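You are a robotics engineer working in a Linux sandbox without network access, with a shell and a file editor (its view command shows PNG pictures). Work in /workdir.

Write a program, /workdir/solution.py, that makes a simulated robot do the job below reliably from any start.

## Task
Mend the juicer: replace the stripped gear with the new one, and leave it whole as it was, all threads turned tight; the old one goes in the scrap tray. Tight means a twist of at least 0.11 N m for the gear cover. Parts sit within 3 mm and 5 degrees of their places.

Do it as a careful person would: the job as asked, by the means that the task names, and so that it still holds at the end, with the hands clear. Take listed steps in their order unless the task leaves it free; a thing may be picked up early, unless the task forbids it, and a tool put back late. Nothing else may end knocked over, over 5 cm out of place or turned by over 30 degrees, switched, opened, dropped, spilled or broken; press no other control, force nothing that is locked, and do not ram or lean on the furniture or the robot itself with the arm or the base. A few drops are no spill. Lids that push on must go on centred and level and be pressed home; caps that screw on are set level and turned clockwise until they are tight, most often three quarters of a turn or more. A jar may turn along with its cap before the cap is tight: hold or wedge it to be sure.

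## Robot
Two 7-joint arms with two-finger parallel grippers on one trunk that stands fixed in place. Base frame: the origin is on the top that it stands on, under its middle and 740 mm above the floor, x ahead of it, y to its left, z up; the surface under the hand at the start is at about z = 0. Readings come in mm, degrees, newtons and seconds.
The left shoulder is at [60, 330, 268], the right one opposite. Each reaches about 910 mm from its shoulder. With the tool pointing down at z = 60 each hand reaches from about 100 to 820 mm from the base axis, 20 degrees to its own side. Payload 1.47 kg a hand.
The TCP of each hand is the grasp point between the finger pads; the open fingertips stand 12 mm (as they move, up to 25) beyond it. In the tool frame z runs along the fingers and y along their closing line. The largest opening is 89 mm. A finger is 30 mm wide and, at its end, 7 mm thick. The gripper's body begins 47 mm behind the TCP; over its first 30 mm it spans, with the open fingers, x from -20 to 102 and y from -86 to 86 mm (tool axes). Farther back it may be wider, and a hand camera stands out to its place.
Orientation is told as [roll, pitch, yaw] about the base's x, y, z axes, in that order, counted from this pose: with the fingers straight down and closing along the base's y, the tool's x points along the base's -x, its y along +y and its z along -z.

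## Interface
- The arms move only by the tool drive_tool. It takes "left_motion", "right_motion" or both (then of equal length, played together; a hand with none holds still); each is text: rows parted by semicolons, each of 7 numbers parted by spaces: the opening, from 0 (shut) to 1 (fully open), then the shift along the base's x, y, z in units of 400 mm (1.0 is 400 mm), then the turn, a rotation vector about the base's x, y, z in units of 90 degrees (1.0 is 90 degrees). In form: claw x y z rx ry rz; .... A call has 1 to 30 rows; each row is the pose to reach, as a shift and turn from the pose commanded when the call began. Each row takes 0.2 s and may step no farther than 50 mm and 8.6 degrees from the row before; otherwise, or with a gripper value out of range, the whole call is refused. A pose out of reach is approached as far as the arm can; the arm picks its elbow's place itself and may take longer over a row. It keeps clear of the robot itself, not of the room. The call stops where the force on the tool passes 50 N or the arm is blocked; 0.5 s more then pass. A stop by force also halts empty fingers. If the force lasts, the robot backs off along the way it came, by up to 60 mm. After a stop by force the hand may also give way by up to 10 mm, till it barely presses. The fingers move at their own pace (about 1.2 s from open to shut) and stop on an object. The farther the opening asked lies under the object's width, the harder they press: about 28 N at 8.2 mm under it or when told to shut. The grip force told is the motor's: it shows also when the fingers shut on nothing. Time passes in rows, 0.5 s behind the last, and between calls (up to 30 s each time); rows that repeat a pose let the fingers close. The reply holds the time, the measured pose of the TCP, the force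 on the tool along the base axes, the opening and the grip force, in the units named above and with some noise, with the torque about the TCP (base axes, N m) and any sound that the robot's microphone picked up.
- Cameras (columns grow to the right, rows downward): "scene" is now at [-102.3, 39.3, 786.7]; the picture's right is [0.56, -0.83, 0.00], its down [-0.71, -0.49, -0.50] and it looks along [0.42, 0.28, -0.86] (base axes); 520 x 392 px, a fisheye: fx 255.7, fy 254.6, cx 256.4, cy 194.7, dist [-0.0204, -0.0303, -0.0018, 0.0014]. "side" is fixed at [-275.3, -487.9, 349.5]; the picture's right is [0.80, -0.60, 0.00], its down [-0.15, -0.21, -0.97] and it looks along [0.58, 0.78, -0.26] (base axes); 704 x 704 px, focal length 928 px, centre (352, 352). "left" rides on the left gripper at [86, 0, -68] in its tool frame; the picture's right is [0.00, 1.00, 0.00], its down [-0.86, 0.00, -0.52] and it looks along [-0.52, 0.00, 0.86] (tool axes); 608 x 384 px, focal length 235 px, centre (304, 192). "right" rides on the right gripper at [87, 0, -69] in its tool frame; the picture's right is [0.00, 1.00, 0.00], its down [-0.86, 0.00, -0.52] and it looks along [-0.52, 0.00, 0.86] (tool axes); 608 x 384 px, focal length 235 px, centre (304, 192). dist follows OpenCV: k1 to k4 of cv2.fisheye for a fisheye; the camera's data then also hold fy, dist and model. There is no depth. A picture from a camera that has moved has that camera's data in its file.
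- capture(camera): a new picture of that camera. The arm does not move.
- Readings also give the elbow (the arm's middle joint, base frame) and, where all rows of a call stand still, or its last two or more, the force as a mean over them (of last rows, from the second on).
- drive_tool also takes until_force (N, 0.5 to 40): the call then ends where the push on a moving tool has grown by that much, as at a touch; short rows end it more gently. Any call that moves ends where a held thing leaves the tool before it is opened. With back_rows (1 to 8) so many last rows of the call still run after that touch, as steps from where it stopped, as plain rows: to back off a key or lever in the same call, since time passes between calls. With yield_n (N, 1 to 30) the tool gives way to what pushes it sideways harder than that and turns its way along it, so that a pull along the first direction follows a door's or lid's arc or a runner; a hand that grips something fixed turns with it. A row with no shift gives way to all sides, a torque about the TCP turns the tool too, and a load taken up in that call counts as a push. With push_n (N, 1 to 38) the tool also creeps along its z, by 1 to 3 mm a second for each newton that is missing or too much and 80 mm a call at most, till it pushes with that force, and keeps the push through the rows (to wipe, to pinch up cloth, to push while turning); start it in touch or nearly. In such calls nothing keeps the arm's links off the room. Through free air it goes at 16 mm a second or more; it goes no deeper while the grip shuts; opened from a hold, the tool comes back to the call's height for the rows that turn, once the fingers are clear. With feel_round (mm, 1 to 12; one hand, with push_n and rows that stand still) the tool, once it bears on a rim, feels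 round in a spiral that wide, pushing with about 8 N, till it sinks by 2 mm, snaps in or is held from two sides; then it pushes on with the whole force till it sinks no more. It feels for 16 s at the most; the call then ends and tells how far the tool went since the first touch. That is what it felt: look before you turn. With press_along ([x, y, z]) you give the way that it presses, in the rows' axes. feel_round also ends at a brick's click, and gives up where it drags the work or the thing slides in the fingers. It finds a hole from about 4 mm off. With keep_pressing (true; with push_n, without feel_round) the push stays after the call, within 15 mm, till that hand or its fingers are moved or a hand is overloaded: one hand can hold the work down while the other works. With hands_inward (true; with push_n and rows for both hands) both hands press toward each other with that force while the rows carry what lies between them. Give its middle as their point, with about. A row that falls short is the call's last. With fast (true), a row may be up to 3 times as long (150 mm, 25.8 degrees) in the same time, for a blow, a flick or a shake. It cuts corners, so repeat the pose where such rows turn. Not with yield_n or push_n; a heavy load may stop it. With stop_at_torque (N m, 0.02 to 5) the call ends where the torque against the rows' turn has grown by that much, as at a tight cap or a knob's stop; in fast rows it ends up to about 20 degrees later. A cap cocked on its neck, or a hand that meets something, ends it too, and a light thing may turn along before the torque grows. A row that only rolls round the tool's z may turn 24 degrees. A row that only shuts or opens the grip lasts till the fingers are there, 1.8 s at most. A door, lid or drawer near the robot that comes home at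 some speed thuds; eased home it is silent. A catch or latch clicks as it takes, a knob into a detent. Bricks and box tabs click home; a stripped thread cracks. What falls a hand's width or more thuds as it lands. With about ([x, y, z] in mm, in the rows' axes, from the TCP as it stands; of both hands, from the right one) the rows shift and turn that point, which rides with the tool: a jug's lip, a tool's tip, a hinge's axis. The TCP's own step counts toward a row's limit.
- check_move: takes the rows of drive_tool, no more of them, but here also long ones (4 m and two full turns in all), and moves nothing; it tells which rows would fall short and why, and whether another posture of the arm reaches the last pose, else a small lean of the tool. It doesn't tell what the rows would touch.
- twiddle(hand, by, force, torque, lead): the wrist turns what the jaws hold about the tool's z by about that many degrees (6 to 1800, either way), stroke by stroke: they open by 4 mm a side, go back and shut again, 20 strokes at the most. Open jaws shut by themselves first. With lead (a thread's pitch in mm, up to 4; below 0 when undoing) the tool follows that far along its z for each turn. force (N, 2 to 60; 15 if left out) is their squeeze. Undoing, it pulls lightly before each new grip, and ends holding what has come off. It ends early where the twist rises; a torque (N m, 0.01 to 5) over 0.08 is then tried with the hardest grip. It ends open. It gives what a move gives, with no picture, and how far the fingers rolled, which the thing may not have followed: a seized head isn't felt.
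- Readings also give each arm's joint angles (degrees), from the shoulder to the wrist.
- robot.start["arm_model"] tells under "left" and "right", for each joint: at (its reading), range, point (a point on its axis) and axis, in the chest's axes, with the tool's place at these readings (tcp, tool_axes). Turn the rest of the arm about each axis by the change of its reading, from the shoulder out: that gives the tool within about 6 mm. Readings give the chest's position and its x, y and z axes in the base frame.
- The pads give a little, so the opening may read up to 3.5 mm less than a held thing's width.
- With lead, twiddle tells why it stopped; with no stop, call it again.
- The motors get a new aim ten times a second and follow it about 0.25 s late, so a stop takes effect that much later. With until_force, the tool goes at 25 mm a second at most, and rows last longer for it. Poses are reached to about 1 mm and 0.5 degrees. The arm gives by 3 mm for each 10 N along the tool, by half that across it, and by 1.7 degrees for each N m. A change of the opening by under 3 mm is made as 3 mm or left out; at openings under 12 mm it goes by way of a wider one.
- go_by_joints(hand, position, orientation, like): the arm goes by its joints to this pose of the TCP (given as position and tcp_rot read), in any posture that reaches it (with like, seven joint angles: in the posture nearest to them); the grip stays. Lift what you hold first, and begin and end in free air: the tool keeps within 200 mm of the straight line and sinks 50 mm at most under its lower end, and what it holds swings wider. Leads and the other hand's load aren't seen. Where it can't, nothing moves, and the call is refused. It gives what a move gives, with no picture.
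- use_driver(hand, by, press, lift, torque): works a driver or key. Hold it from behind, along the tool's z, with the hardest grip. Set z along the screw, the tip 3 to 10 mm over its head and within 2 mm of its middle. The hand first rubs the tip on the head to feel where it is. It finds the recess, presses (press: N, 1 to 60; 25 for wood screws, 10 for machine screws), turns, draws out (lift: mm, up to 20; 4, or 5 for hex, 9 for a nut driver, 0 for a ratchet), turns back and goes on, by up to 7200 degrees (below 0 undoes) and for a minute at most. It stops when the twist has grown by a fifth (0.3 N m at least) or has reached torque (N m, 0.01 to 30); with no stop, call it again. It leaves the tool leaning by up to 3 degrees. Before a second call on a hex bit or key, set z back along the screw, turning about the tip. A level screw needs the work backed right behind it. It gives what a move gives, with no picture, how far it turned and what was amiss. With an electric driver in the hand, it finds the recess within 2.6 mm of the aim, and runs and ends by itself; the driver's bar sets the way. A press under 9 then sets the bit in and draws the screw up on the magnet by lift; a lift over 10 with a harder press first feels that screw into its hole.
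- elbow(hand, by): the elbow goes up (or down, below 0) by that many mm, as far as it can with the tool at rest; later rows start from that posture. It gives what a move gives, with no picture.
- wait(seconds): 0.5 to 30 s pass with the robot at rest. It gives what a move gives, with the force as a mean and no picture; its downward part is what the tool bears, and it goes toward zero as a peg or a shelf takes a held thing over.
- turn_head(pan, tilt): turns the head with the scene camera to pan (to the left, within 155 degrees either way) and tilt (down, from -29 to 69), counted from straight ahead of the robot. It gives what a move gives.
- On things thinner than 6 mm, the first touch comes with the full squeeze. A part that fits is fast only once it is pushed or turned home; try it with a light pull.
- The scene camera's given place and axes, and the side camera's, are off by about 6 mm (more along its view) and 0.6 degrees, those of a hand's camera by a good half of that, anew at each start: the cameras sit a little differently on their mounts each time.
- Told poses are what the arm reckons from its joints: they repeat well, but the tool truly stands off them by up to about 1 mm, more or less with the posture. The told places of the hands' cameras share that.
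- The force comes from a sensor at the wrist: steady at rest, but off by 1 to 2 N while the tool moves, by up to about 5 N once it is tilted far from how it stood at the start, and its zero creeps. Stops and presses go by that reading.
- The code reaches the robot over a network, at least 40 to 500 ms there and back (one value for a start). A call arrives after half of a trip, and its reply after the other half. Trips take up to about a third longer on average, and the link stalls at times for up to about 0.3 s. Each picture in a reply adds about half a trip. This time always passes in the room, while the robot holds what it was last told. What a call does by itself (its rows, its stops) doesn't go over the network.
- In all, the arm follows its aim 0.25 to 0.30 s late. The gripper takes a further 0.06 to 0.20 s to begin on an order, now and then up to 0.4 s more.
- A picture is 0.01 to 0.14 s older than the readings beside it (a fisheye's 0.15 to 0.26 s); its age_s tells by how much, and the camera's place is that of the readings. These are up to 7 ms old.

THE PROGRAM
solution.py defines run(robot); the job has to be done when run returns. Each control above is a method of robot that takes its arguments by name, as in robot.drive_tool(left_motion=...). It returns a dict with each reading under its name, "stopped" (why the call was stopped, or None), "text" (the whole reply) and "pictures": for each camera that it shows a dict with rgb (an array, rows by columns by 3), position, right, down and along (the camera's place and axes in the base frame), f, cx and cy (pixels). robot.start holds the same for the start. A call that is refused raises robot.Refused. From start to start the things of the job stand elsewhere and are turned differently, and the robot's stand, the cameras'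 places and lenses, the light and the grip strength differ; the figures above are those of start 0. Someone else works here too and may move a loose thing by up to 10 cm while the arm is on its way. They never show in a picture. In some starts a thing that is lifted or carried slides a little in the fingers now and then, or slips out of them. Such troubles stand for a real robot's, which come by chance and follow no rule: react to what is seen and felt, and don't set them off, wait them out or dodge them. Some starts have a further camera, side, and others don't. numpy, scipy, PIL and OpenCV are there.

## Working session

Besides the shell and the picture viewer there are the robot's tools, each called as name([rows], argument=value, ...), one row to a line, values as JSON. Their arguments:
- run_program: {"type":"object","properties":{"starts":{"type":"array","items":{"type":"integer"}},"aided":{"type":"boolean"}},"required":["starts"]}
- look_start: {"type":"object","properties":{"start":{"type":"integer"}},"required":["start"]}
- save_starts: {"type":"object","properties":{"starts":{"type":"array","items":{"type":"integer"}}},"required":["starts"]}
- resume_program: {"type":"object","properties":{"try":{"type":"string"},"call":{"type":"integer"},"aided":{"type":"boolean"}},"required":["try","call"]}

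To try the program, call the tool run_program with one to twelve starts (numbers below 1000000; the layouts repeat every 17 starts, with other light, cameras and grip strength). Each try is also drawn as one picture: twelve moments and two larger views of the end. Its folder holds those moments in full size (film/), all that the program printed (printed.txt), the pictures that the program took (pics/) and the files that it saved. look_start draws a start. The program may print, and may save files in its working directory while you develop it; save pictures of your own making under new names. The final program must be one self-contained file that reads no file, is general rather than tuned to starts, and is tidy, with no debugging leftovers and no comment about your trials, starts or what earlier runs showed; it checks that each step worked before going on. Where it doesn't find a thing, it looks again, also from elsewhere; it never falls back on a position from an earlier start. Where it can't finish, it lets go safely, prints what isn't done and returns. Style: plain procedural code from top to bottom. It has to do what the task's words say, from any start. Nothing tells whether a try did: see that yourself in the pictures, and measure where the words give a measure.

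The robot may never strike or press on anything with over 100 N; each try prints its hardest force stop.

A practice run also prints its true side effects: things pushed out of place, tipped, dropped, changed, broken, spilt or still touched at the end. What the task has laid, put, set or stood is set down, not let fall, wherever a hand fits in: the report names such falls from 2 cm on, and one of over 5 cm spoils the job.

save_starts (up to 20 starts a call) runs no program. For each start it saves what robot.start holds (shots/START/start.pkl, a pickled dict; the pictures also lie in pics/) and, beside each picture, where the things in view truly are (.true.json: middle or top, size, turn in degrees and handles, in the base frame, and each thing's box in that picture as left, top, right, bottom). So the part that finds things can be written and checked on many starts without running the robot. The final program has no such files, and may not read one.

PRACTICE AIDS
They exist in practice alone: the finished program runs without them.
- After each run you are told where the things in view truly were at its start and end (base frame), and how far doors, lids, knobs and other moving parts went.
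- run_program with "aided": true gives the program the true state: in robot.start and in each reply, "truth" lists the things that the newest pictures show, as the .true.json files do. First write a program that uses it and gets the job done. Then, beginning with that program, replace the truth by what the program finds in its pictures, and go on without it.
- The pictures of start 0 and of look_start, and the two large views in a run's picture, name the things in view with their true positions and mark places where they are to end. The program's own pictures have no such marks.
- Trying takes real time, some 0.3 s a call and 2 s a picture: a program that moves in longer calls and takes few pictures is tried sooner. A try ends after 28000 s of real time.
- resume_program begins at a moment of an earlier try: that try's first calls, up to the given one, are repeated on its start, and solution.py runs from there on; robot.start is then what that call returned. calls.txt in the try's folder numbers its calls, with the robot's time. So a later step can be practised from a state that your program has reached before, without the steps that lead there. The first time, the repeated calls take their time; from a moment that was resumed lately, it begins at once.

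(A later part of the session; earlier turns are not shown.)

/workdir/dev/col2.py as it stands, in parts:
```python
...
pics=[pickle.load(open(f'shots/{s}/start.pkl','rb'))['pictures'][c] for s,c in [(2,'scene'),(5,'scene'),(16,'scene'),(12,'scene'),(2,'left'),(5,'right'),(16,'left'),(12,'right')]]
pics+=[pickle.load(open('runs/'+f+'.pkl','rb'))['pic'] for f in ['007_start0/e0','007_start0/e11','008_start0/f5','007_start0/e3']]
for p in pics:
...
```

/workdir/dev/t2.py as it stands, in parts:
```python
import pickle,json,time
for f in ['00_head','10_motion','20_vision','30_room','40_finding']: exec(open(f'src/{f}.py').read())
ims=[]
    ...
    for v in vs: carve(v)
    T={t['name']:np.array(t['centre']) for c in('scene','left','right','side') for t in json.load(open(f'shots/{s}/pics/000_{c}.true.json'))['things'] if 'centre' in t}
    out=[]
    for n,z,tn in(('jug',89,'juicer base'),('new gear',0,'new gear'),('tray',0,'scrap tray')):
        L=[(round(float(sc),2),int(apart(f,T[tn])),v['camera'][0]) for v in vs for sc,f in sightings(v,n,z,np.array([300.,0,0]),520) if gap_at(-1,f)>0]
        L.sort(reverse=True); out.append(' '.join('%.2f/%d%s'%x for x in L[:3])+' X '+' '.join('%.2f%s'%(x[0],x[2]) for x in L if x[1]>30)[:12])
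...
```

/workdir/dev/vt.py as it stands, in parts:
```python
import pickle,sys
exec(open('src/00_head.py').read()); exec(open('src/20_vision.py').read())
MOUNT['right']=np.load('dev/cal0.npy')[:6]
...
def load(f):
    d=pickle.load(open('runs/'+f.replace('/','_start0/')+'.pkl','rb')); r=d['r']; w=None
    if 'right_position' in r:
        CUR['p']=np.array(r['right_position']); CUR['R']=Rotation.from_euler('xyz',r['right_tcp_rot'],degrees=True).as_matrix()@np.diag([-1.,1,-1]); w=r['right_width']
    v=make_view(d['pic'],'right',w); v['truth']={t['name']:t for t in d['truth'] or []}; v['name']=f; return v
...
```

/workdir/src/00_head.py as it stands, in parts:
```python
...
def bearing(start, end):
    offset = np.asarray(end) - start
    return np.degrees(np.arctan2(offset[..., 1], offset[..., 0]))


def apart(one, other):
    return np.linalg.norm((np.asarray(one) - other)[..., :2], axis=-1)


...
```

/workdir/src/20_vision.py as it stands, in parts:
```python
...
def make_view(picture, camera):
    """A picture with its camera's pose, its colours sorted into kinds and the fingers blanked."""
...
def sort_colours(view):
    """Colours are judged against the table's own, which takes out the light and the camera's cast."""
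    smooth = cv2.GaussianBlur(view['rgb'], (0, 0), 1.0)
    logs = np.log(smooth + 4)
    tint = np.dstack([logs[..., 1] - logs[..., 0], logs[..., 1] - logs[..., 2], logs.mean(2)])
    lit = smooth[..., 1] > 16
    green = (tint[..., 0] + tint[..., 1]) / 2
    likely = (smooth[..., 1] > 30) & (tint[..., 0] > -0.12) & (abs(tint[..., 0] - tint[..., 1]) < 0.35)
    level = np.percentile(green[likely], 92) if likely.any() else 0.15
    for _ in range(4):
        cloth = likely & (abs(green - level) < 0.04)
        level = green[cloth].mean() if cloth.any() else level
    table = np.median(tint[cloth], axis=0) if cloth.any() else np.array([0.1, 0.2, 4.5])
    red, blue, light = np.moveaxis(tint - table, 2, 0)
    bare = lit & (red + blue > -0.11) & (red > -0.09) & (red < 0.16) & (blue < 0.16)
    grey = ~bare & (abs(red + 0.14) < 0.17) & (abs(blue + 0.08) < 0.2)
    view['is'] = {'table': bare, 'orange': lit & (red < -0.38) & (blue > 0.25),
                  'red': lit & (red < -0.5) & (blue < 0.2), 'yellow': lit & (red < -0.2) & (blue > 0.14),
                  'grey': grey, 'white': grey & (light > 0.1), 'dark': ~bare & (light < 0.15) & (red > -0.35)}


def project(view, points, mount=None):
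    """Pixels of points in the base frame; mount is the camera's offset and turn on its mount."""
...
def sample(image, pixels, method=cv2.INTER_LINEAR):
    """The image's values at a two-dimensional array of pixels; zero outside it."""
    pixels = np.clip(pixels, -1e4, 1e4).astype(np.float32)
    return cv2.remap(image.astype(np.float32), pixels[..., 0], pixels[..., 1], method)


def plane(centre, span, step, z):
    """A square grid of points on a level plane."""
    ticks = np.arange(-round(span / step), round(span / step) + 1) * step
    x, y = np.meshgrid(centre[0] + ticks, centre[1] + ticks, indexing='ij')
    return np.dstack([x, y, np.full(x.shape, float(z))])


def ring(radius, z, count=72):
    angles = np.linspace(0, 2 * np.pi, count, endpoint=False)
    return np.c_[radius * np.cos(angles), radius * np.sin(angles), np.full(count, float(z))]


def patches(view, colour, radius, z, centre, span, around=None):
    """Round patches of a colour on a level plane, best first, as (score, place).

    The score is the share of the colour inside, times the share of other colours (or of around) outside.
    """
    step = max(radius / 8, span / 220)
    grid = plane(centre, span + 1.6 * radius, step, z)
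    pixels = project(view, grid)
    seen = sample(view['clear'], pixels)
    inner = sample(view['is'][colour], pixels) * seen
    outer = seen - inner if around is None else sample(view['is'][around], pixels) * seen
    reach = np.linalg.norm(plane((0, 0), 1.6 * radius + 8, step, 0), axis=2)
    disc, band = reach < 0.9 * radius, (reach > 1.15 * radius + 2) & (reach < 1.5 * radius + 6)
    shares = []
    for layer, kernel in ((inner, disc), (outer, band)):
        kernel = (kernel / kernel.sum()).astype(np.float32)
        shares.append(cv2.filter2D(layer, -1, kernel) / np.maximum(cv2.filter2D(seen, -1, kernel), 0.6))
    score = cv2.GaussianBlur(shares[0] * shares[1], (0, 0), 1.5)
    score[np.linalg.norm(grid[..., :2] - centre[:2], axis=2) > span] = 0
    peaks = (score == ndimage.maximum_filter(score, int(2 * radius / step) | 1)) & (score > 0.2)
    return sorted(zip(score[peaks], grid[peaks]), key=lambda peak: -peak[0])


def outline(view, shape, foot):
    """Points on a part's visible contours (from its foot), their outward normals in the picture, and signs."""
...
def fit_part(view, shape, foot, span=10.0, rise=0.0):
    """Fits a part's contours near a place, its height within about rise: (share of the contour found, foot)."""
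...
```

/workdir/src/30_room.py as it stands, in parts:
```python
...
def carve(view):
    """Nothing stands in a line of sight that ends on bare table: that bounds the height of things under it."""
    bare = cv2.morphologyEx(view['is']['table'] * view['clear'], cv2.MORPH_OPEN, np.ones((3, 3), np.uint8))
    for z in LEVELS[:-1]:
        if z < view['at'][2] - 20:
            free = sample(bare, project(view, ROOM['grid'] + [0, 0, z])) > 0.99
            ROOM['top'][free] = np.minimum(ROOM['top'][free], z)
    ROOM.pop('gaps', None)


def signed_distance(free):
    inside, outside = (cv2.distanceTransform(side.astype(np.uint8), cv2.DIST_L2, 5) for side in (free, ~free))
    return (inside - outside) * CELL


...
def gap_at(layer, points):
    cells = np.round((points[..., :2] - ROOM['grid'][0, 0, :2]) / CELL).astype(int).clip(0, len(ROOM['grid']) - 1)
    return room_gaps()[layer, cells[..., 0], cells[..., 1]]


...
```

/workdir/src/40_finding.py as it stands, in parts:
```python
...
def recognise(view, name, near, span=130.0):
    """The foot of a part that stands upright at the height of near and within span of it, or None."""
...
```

View /workdir/pics/a.png

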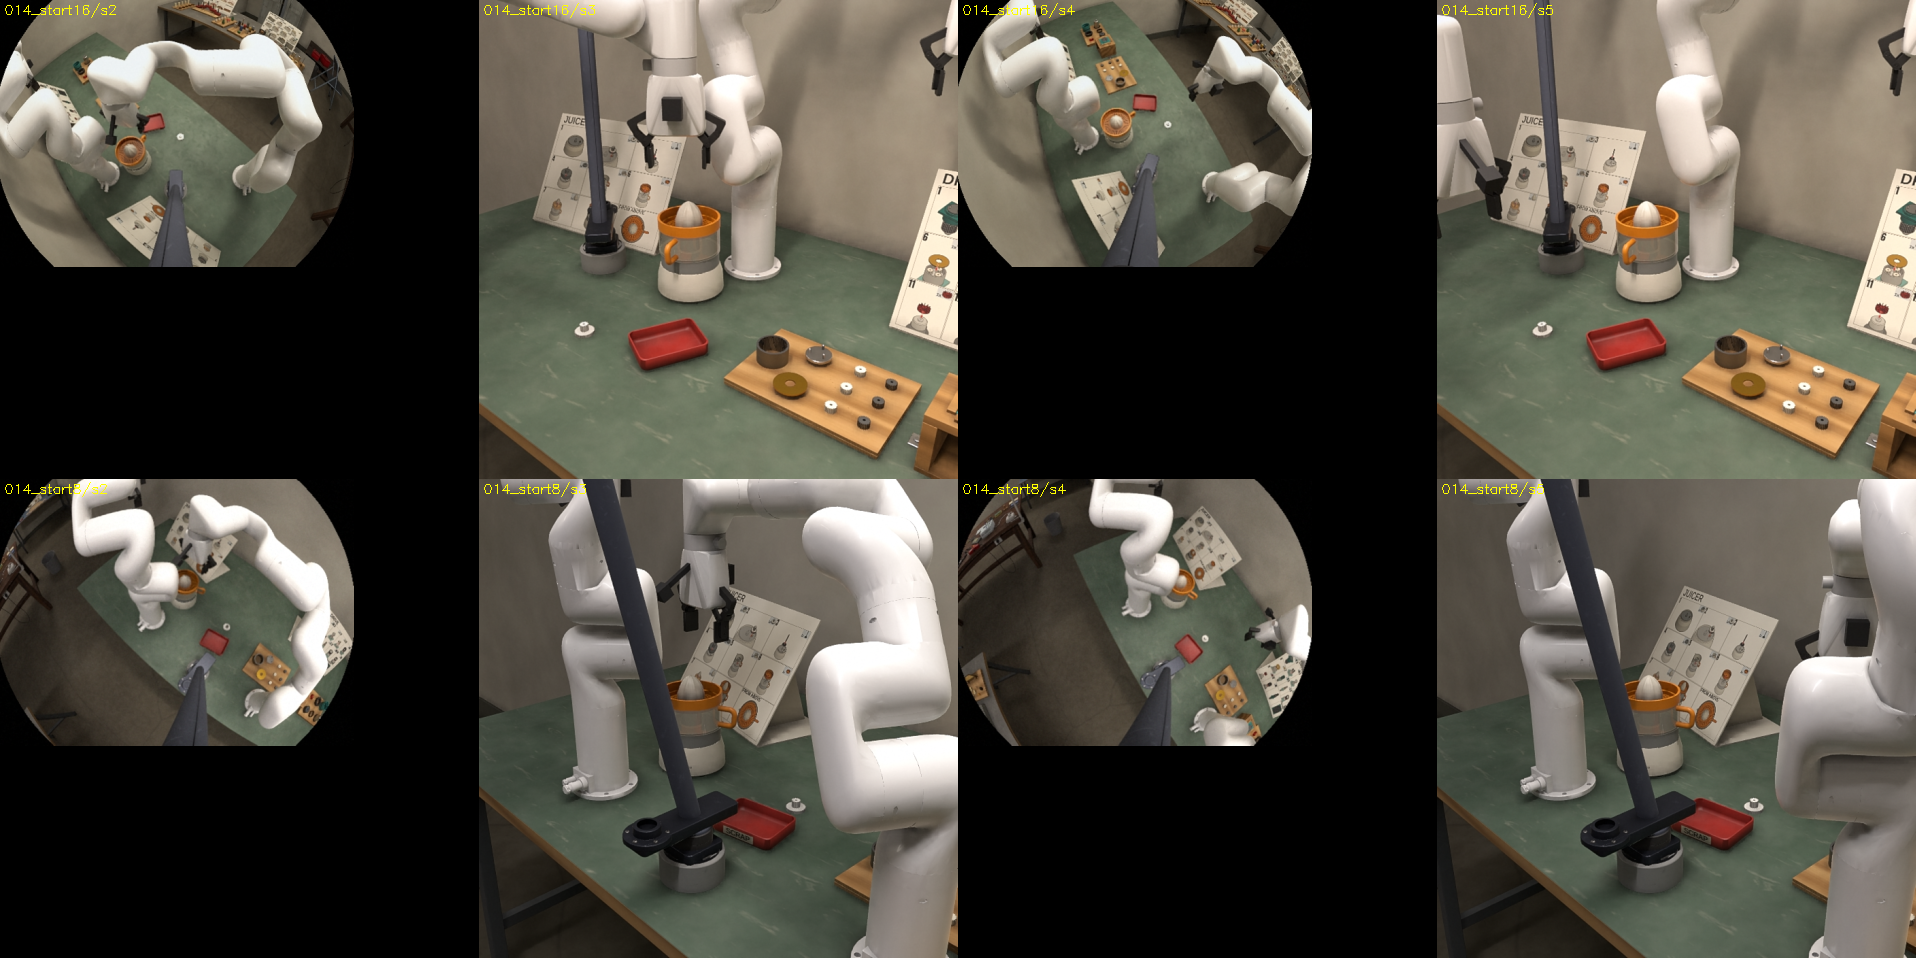

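```bash
cd /workdir; python - <<'E'
s=open('src/20_vision.py').read()
s=s.replace("""    disc, band = reach < 0.9 * radius, (reach > 1.15 * radius + 2) & (reach < 1.5 * radius + 6)
""","""    disc = (reach < 0.9 * radius) & (reach >= (0.55 * radius if colour == 'orange' else 0))
    band = (reach > 1.15 * radius + 2) & (reach < 1.5 * radius + 6)
""")
open('src/20_vision.py','w').write(s)
s=open('src/30_room.py').read()
s=s.replace("return (inside - outside) * CELL","return np.clip(inside - outside, -200, 200) * CELL")
open('src/30_room.py','w').write(s)
s=open('dev/t2.py').read()
s=s.replace("if 'centre' in t}","if 'centre' in t}\n    if 'scrap tray' not in T: T['scrap tray']=[np.array(t['top']) for c in('scene','left','right','side') for t in json.load(open(f'shots/{s}/pics/000_{c}.true.json'))['things'] if t['name']=='press scrap'][0]")
open('dev/t2.py','w').write(s)
E
python dev/t2.py
```

```text
0 0.76/6l 0.74/5r 0.71/14s X 0.37s 0.37s  | 0.88/6l 0.87/16s 0.74/12r X 0.49r 0.47l  | 0.83/19s 0.80/12r 0.71/25l X  -117 0.6
1 0.74/2r 0.73/7s 0.43/26l X 0.36s 0.34r | 0.83/5s 0.48/592s 0.47/599r X 0.48s 0.47r  | 0.84/5s 0.83/10r X  -57 0.5
2 0.76/5r 0.69/5l 0.68/5s X 0.31s 0.23l | 0.74/2s 0.47/348l 0.46/461r X 0.47l 0.46r  | 0.83/3r 0.77/6l X  -135 0.5
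3 0.74/13s 0.39/491s X 0.39s | 0.84/13s 0.50/526l 0.50/490r X 0.50l 0.50r  | 0.84/18s X  -97 0.5
4 0.74/5r 0.70/5l 0.70/4s X 0.42s 0.28r | 0.85/6s 0.49/423s 0.49/420r X 0.49s 0.49r  | 0.83/12s 0.80/5r X  -98 0.5
5 0.76/4l 0.73/5s 0.63/5r X  | 0.89/5l 0.88/4s 0.49/213s X 0.49s 0.48r  | 0.84/5s X  75 0.5
6 0.74/7s 0.74/5r 0.70/7l X 0.24s | 0.91/1r 0.84/11s 0.46/214s X 0.46s 0.42s  | 0.84/5s X  70 0.5
7 0.73/9s 0.68/7r 0.52/1l X 0.41s | 0.76/11s 0.50/439r 0.48/680r X 0.50r 0.48r  | 0.83/17s 0.54/23r X  -112 0.5
8 0.56/6s 0.49/10l 0.43/548s X 0.43s | 0.91/3r 0.84/8s 0.51/433l X 0.51l 0.50r  | 0.84/3s X  None 0.5
9 0.72/13s 0.65/8l 0.46/560s X 0.46s | 0.89/12s 0.51/539s 0.49/524r X 0.51s 0.49r  | 0.84/19s X  -152 0.5
10 0.74/6s 0.30/510s X 0.30s | 0.89/4r 0.84/3s 0.50/444l X 0.50l 0.49s  | 0.83/6s 0.68/16r X  -87 0.5
11 0.73/6s 0.37/461r 0.36/513s X 0.37r 0.36s | 0.84/2s 0.50/355r 0.49/148l X 0.50r 0.49l  | 0.83/7s 0.82/7r 0.63/24l X  -90 0.5
12 0.76/6r 0.71/9s 0.71/6l X  | 0.72/4s 0.49/384r 0.48/465r X 0.49r 0.48r  | 0.85/5s 0.83/6r X  -111 0.5
13 0.74/13s 0.65/5r 0.50/3l X  | 0.85/18s 0.43/99s 0.41/270s X 0.43s 0.41s  | 0.83/17s X  92 0.5
14 0.75/8l 0.70/8s 0.64/0r X 0.24s | 0.86/2s 0.50/402r 0.43/403s X 0.50r 0.43s  | 0.85/9s X  140 0.5
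15 0.74/7s X  | 0.82/7s 0.50/411r 0.49/406s X 0.50r 0.49s  | 0.83/3s 0.42/25l X  -50 0.5
16 0.60/432r 0.47/434s 0.36/3s X 0.60r 0.47s  | 0.88/2r 0.85/3s 0.49/179s X 0.49s 0.48s  | 0.85/8s 0.83/0r 0.75/8l X  -32 0.5
```

View /workdir/pics/a.png

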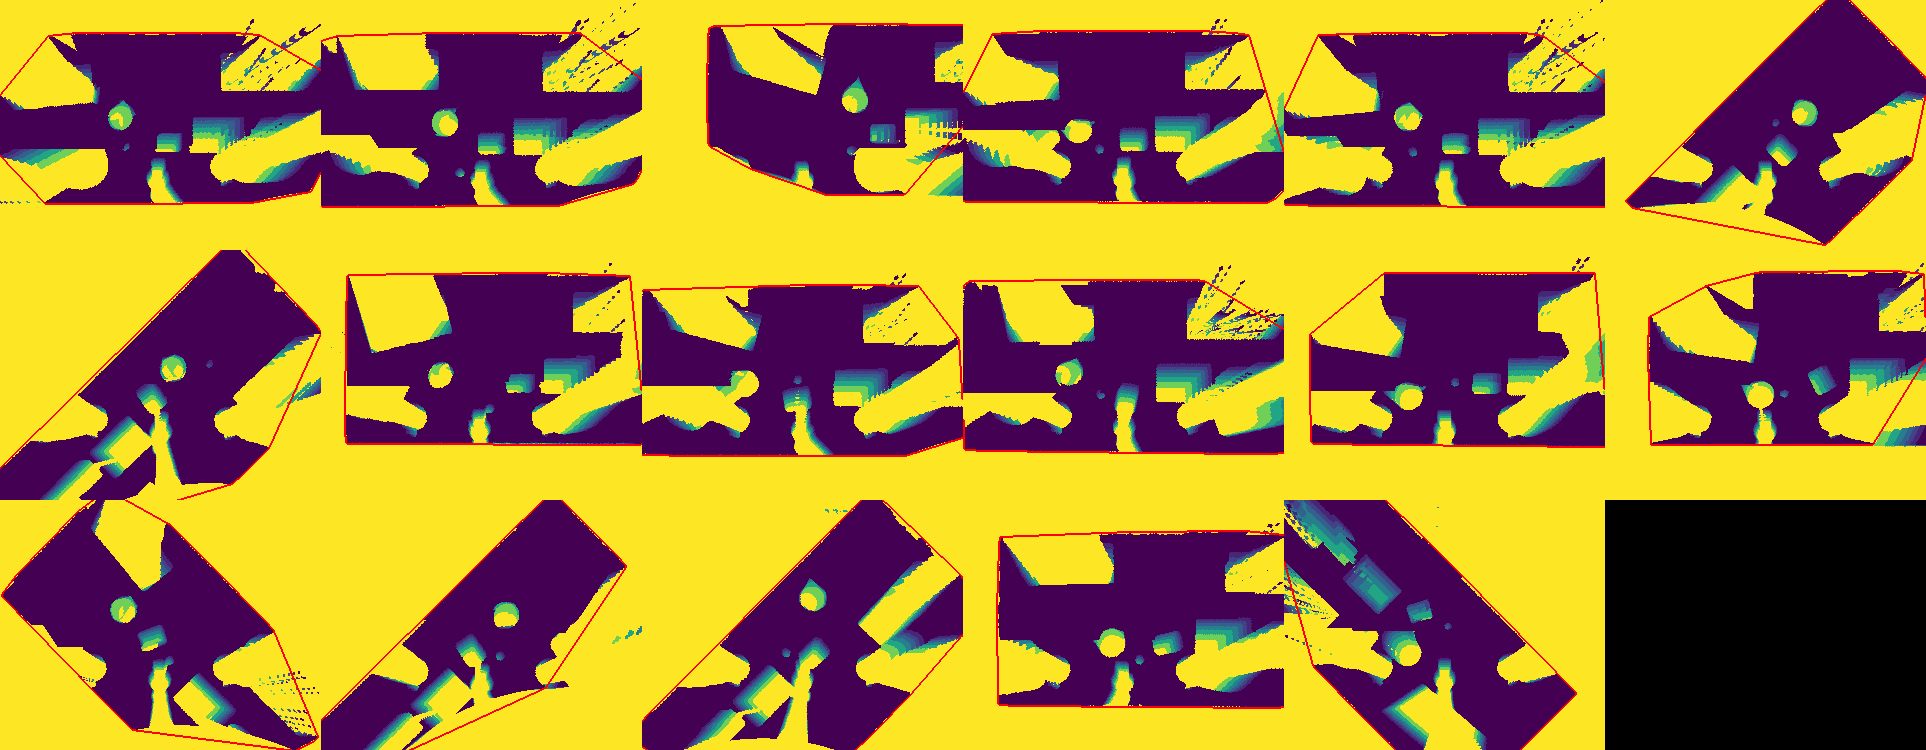

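```bash
cd /workdir; python - <<'E'
s=open('src/30_room.py').read()
s=s.replace("""np.ones((3, 3), np.uint8))
    for z""","""np.ones((3, 3), np.uint8))
    pieces, _ = ndimage.label(bare)
    bare = bare * (np.bincount(pieces.ravel())[pieces] > 400)
    for z""")
open('src/30_room.py','w').write(s)
s=open('src/20_vision.py').read()
s=s.replace("'orange': lit & (red < -0.38) & (blue > 0.25)","'orange': lit & (red < -0.32) & (blue > 0.2)")
open('src/20_vision.py','w').write(s)
s=open('dev/t2.py').read()
s=s.replace("L=[(round(float(sc),2),","L=[(round(float(sc*(1 if n=='tray' else fit_part(v,PARTS[n]['shape'],f,8)[0]*(1 if n!='jug' else 0.3+0.7*sample(v['is']['white'],project(v,f+ring(10,85))[None]).mean()))),2),").replace("if gap_at(-1,f)>0]","if gap_at(-1,f)>0 and sc>0.33]")
open('dev/t2.py','w').write(s)
E
python dev/t2.py
```

```text
0 0.55/5r 0.48/14s 0.33/6l X 0.12s 0.05r  | 0.88/6l 0.54/16s 0.49/12r X 0.21s 0.20s  | 0.83/19s 0.80/12r 0.71/25l X  -117 0.9
1 0.69/2r 0.43/7s 0.09/468s X 0.09s 0.06r | 0.72/5s 0.24/718s 0.21/164s X 0.24s 0.21s  | 0.84/5s 0.83/10r X  -56 0.8
2 0.70/5r 0.51/5l 0.48/5s X 0.05l 0.04r  | 0.34/2s 0.19/468s 0.18/801l X 0.19s 0.18l  | 0.83/3r 0.77/6l X  -133 0.7
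3 0.41/13s 0.09/498s X 0.09s | 0.49/13s 0.20/146s 0.18/341l X 0.20s 0.18l  | 0.84/18s X  -96 0.7
4 0.69/6r 0.69/5l 0.41/5s X 0.10s 0.05r | 0.71/6s 0.23/689s 0.22/167s X 0.23s 0.22s  | 0.83/12s 0.80/5r X  -97 0.8
5 0.63/4l 0.55/5r 0.38/5s X 0.05s | 0.71/5l 0.47/4s 0.26/213s X 0.26s 0.19s  | 0.84/5s X  76 0.7
6 0.40/7s 0.38/5r 0.33/2l X 0.07s | 0.91/1r 0.52/11s 0.14/214s X 0.14s 0.14r  | 0.84/5s X  71 0.7
7 0.66/7r 0.38/9s 0.28/1l X 0.06s 0.05s | 0.44/11s 0.20/439r 0.18/434l X 0.20r 0.18l  | 0.83/17s 0.54/23r X  -112 0.8
8 0.34/10l 0.17/6s 0.10/554s X 0.10s | 0.85/3r 0.56/8s 0.23/478s X 0.23s 0.23s  | 0.84/3s X  75 0.7
9 0.51/1l 0.41/13s 0.08/561s X 0.08s | 0.70/12s 0.25/648s 0.20/460s X 0.25s 0.20s  | 0.84/19s X  -154 0.7
10 0.43/6s 0.07/503s 0.03/435r X 0.07s 0.03r | 0.83/4r 0.39/3s 0.27/314r X 0.27r 0.20s  | 0.83/6s 0.68/16r X  -87 0.7
11 0.46/6s 0.06/430r 0.05/513s X 0.06r 0.05s  | 0.56/2s 0.18/233l 0.16/355r X 0.18l 0.16r  | 0.83/7s 0.82/7r 0.63/24l X  -90 0.7
12 0.63/6r 0.41/9s 0.39/6l X 0.05s | 0.51/4s 0.26/384r 0.20/88s X 0.26r 0.20s  | 0.85/5s 0.83/6r X  -110 0.7
13 0.56/5r 0.41/13s 0.21/14l X 0.06s | 0.74/18s 0.16/157s 0.16/99s X 0.16s 0.16s  | 0.83/17s X  90 0.6
14 0.51/0r 0.48/8l 0.37/8s X 0.07s | 0.65/2s 0.21/394l 0.18/402r X 0.21l 0.18r  | 0.85/9s X  140 0.7
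15 0.45/7s 0.04/393r 0.03/409s X 0.04r 0.03s | 0.38/7s 0.23/411r 0.19/569r X 0.23r 0.19r  | 0.83/3s 0.42/25l X  -49 0.7
16 0.20/3s 0.09/291s 0.08/438s X 0.09s 0.08s  | 0.48/2r 0.46/3s 0.16/179s X 0.16s 0.15s  | 0.85/8s 0.83/0r 0.75/8l X  -33 0.7
```

```bash
cd /workdir; cat > dev/vt.py <<'E'
import pickle,sys,glob,json
for f in ['00_head','10_motion','20_vision','30_room','40_finding']: exec(open(f'/workdir/src/{f}.py').read())
CAL0=np.load('/workdir/dev/cal0.npy')[:6]
MOUNT.update(scene=np.zeros(6),left=np.zeros(6),right=CAL0)
def load(f):
    """old: '007/e0'; new: 'runs/015_start3/v012.pkl'"""
    if f.endswith('.pkl'):
        d=pickle.load(open(f,'rb')); NOW.update(d['now']); cam=d['camera']
        v=make_view(d['pic'],cam); v['dev']=d; MOUNT[cam]=d['mount']; v['name']=f.split('/')[-2][:3]+'s'+f.split('/')[-2].split('start')[1]+'/'+f.split('/')[-1][:-4]
    else:
        d=pickle.load(open('runs/'+f.replace('/','_start0/')+'.pkl','rb')); NOW.update(d['r']); MOUNT['right']=CAL0
        v=make_view(d['pic'],'right'); v['name']=f
    v['truth']={t['name']:t for t in d['truth'] or []}
    return v
def draw(v,shape,foot,size=230,sc=2,mask=True):
    im=v['rgb'][:,:,::-1].astype(np.uint8).copy()
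    if mask: im[v['clear']==0,0]=90
    im=cv2.resize(im,None,fx=sc,fy=sc,interpolation=cv2.INTER_CUBIC)
    P,_,_=outline(v,shape,foot); px=project(v,foot+P)
    for u in px: cv2.circle(im,tuple(int(k) for k in np.round((u+.5)*sc-.5)),1,(255,0,255),-1)
    c=(px.min(0)+px.max(0))/2*sc; c=np.clip(c,size*0.6,[im.shape[1]-size*.6,im.shape[0]-size*.6])
    im=cv2.getRectSubPix(im,(size*2,size*2),(int(c[0])+.5,int(c[1])+.5)); cv2.putText(im,v['name'],(4,14),0,.5,(0,255,255)); return im
def sheet(ims,cols=4,out='pics/a.png'):
    while len(ims)%cols: ims.append(ims[0]*0)
    cv2.imwrite(out,np.vstack([np.hstack(ims[i:i+cols]) for i in range(0,len(ims),cols)]))
E
cat > dev/t3.py <<'E'
exec(open('dev/vt.py').read())
for f in ['007/e11','007/e12','007/e13','008/f3','008/f4','008/f6']:
    v=load(f); b=recognise(v,'base',np.array([311,193,0.])); 
    if f[:3]=='007':
        g=recognise(v,'old gear',np.array([297,162,62.])); print(f,b.round(2),g.round(2),apart(b,g).round(2),bearing(b,g).round(2))
    else:
      for z in (65,68):
        G=plane(b,50,0.5,z); m=sample(v['is']['yellow'],project(v,G))>0.5; c=G[m].mean(0); print(f,z,b.round(2),apart(b,c).round(2),bearing(b,c).round(2),m.sum()/4)
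E
python dev/t3.py
```

```text
007/e11 [312.02 192.35   0.  ] [297.83 161.2   62.  ] 34.23 -114.49
007/e12 [311.86 192.52  -0.  ] [297.5 160.7  62. ] 34.91 -114.3
007/e13 [311.84 192.34  -0.  ] [296.77 161.85  62.  ] 34.01 -116.31
008/f3 65 [311.97 192.34  -0.  ] 33.5 -77.81 101.0
008/f3 68 [311.97 192.34  -0.  ] 35.45 -81.05 95.0
008/f4 65 [311.84 192.41   0.  ] 33.39 -77.68 71.25
008/f4 68 [311.84 192.41   0.  ] 34.21 -79.76 67.0
008/f6 65 [311.94 192.46   0.  ] 33.1 -75.27 79.0
008/f6 68 [311.94 192.46   0.  ] 34.68 -78.15 75.75
```

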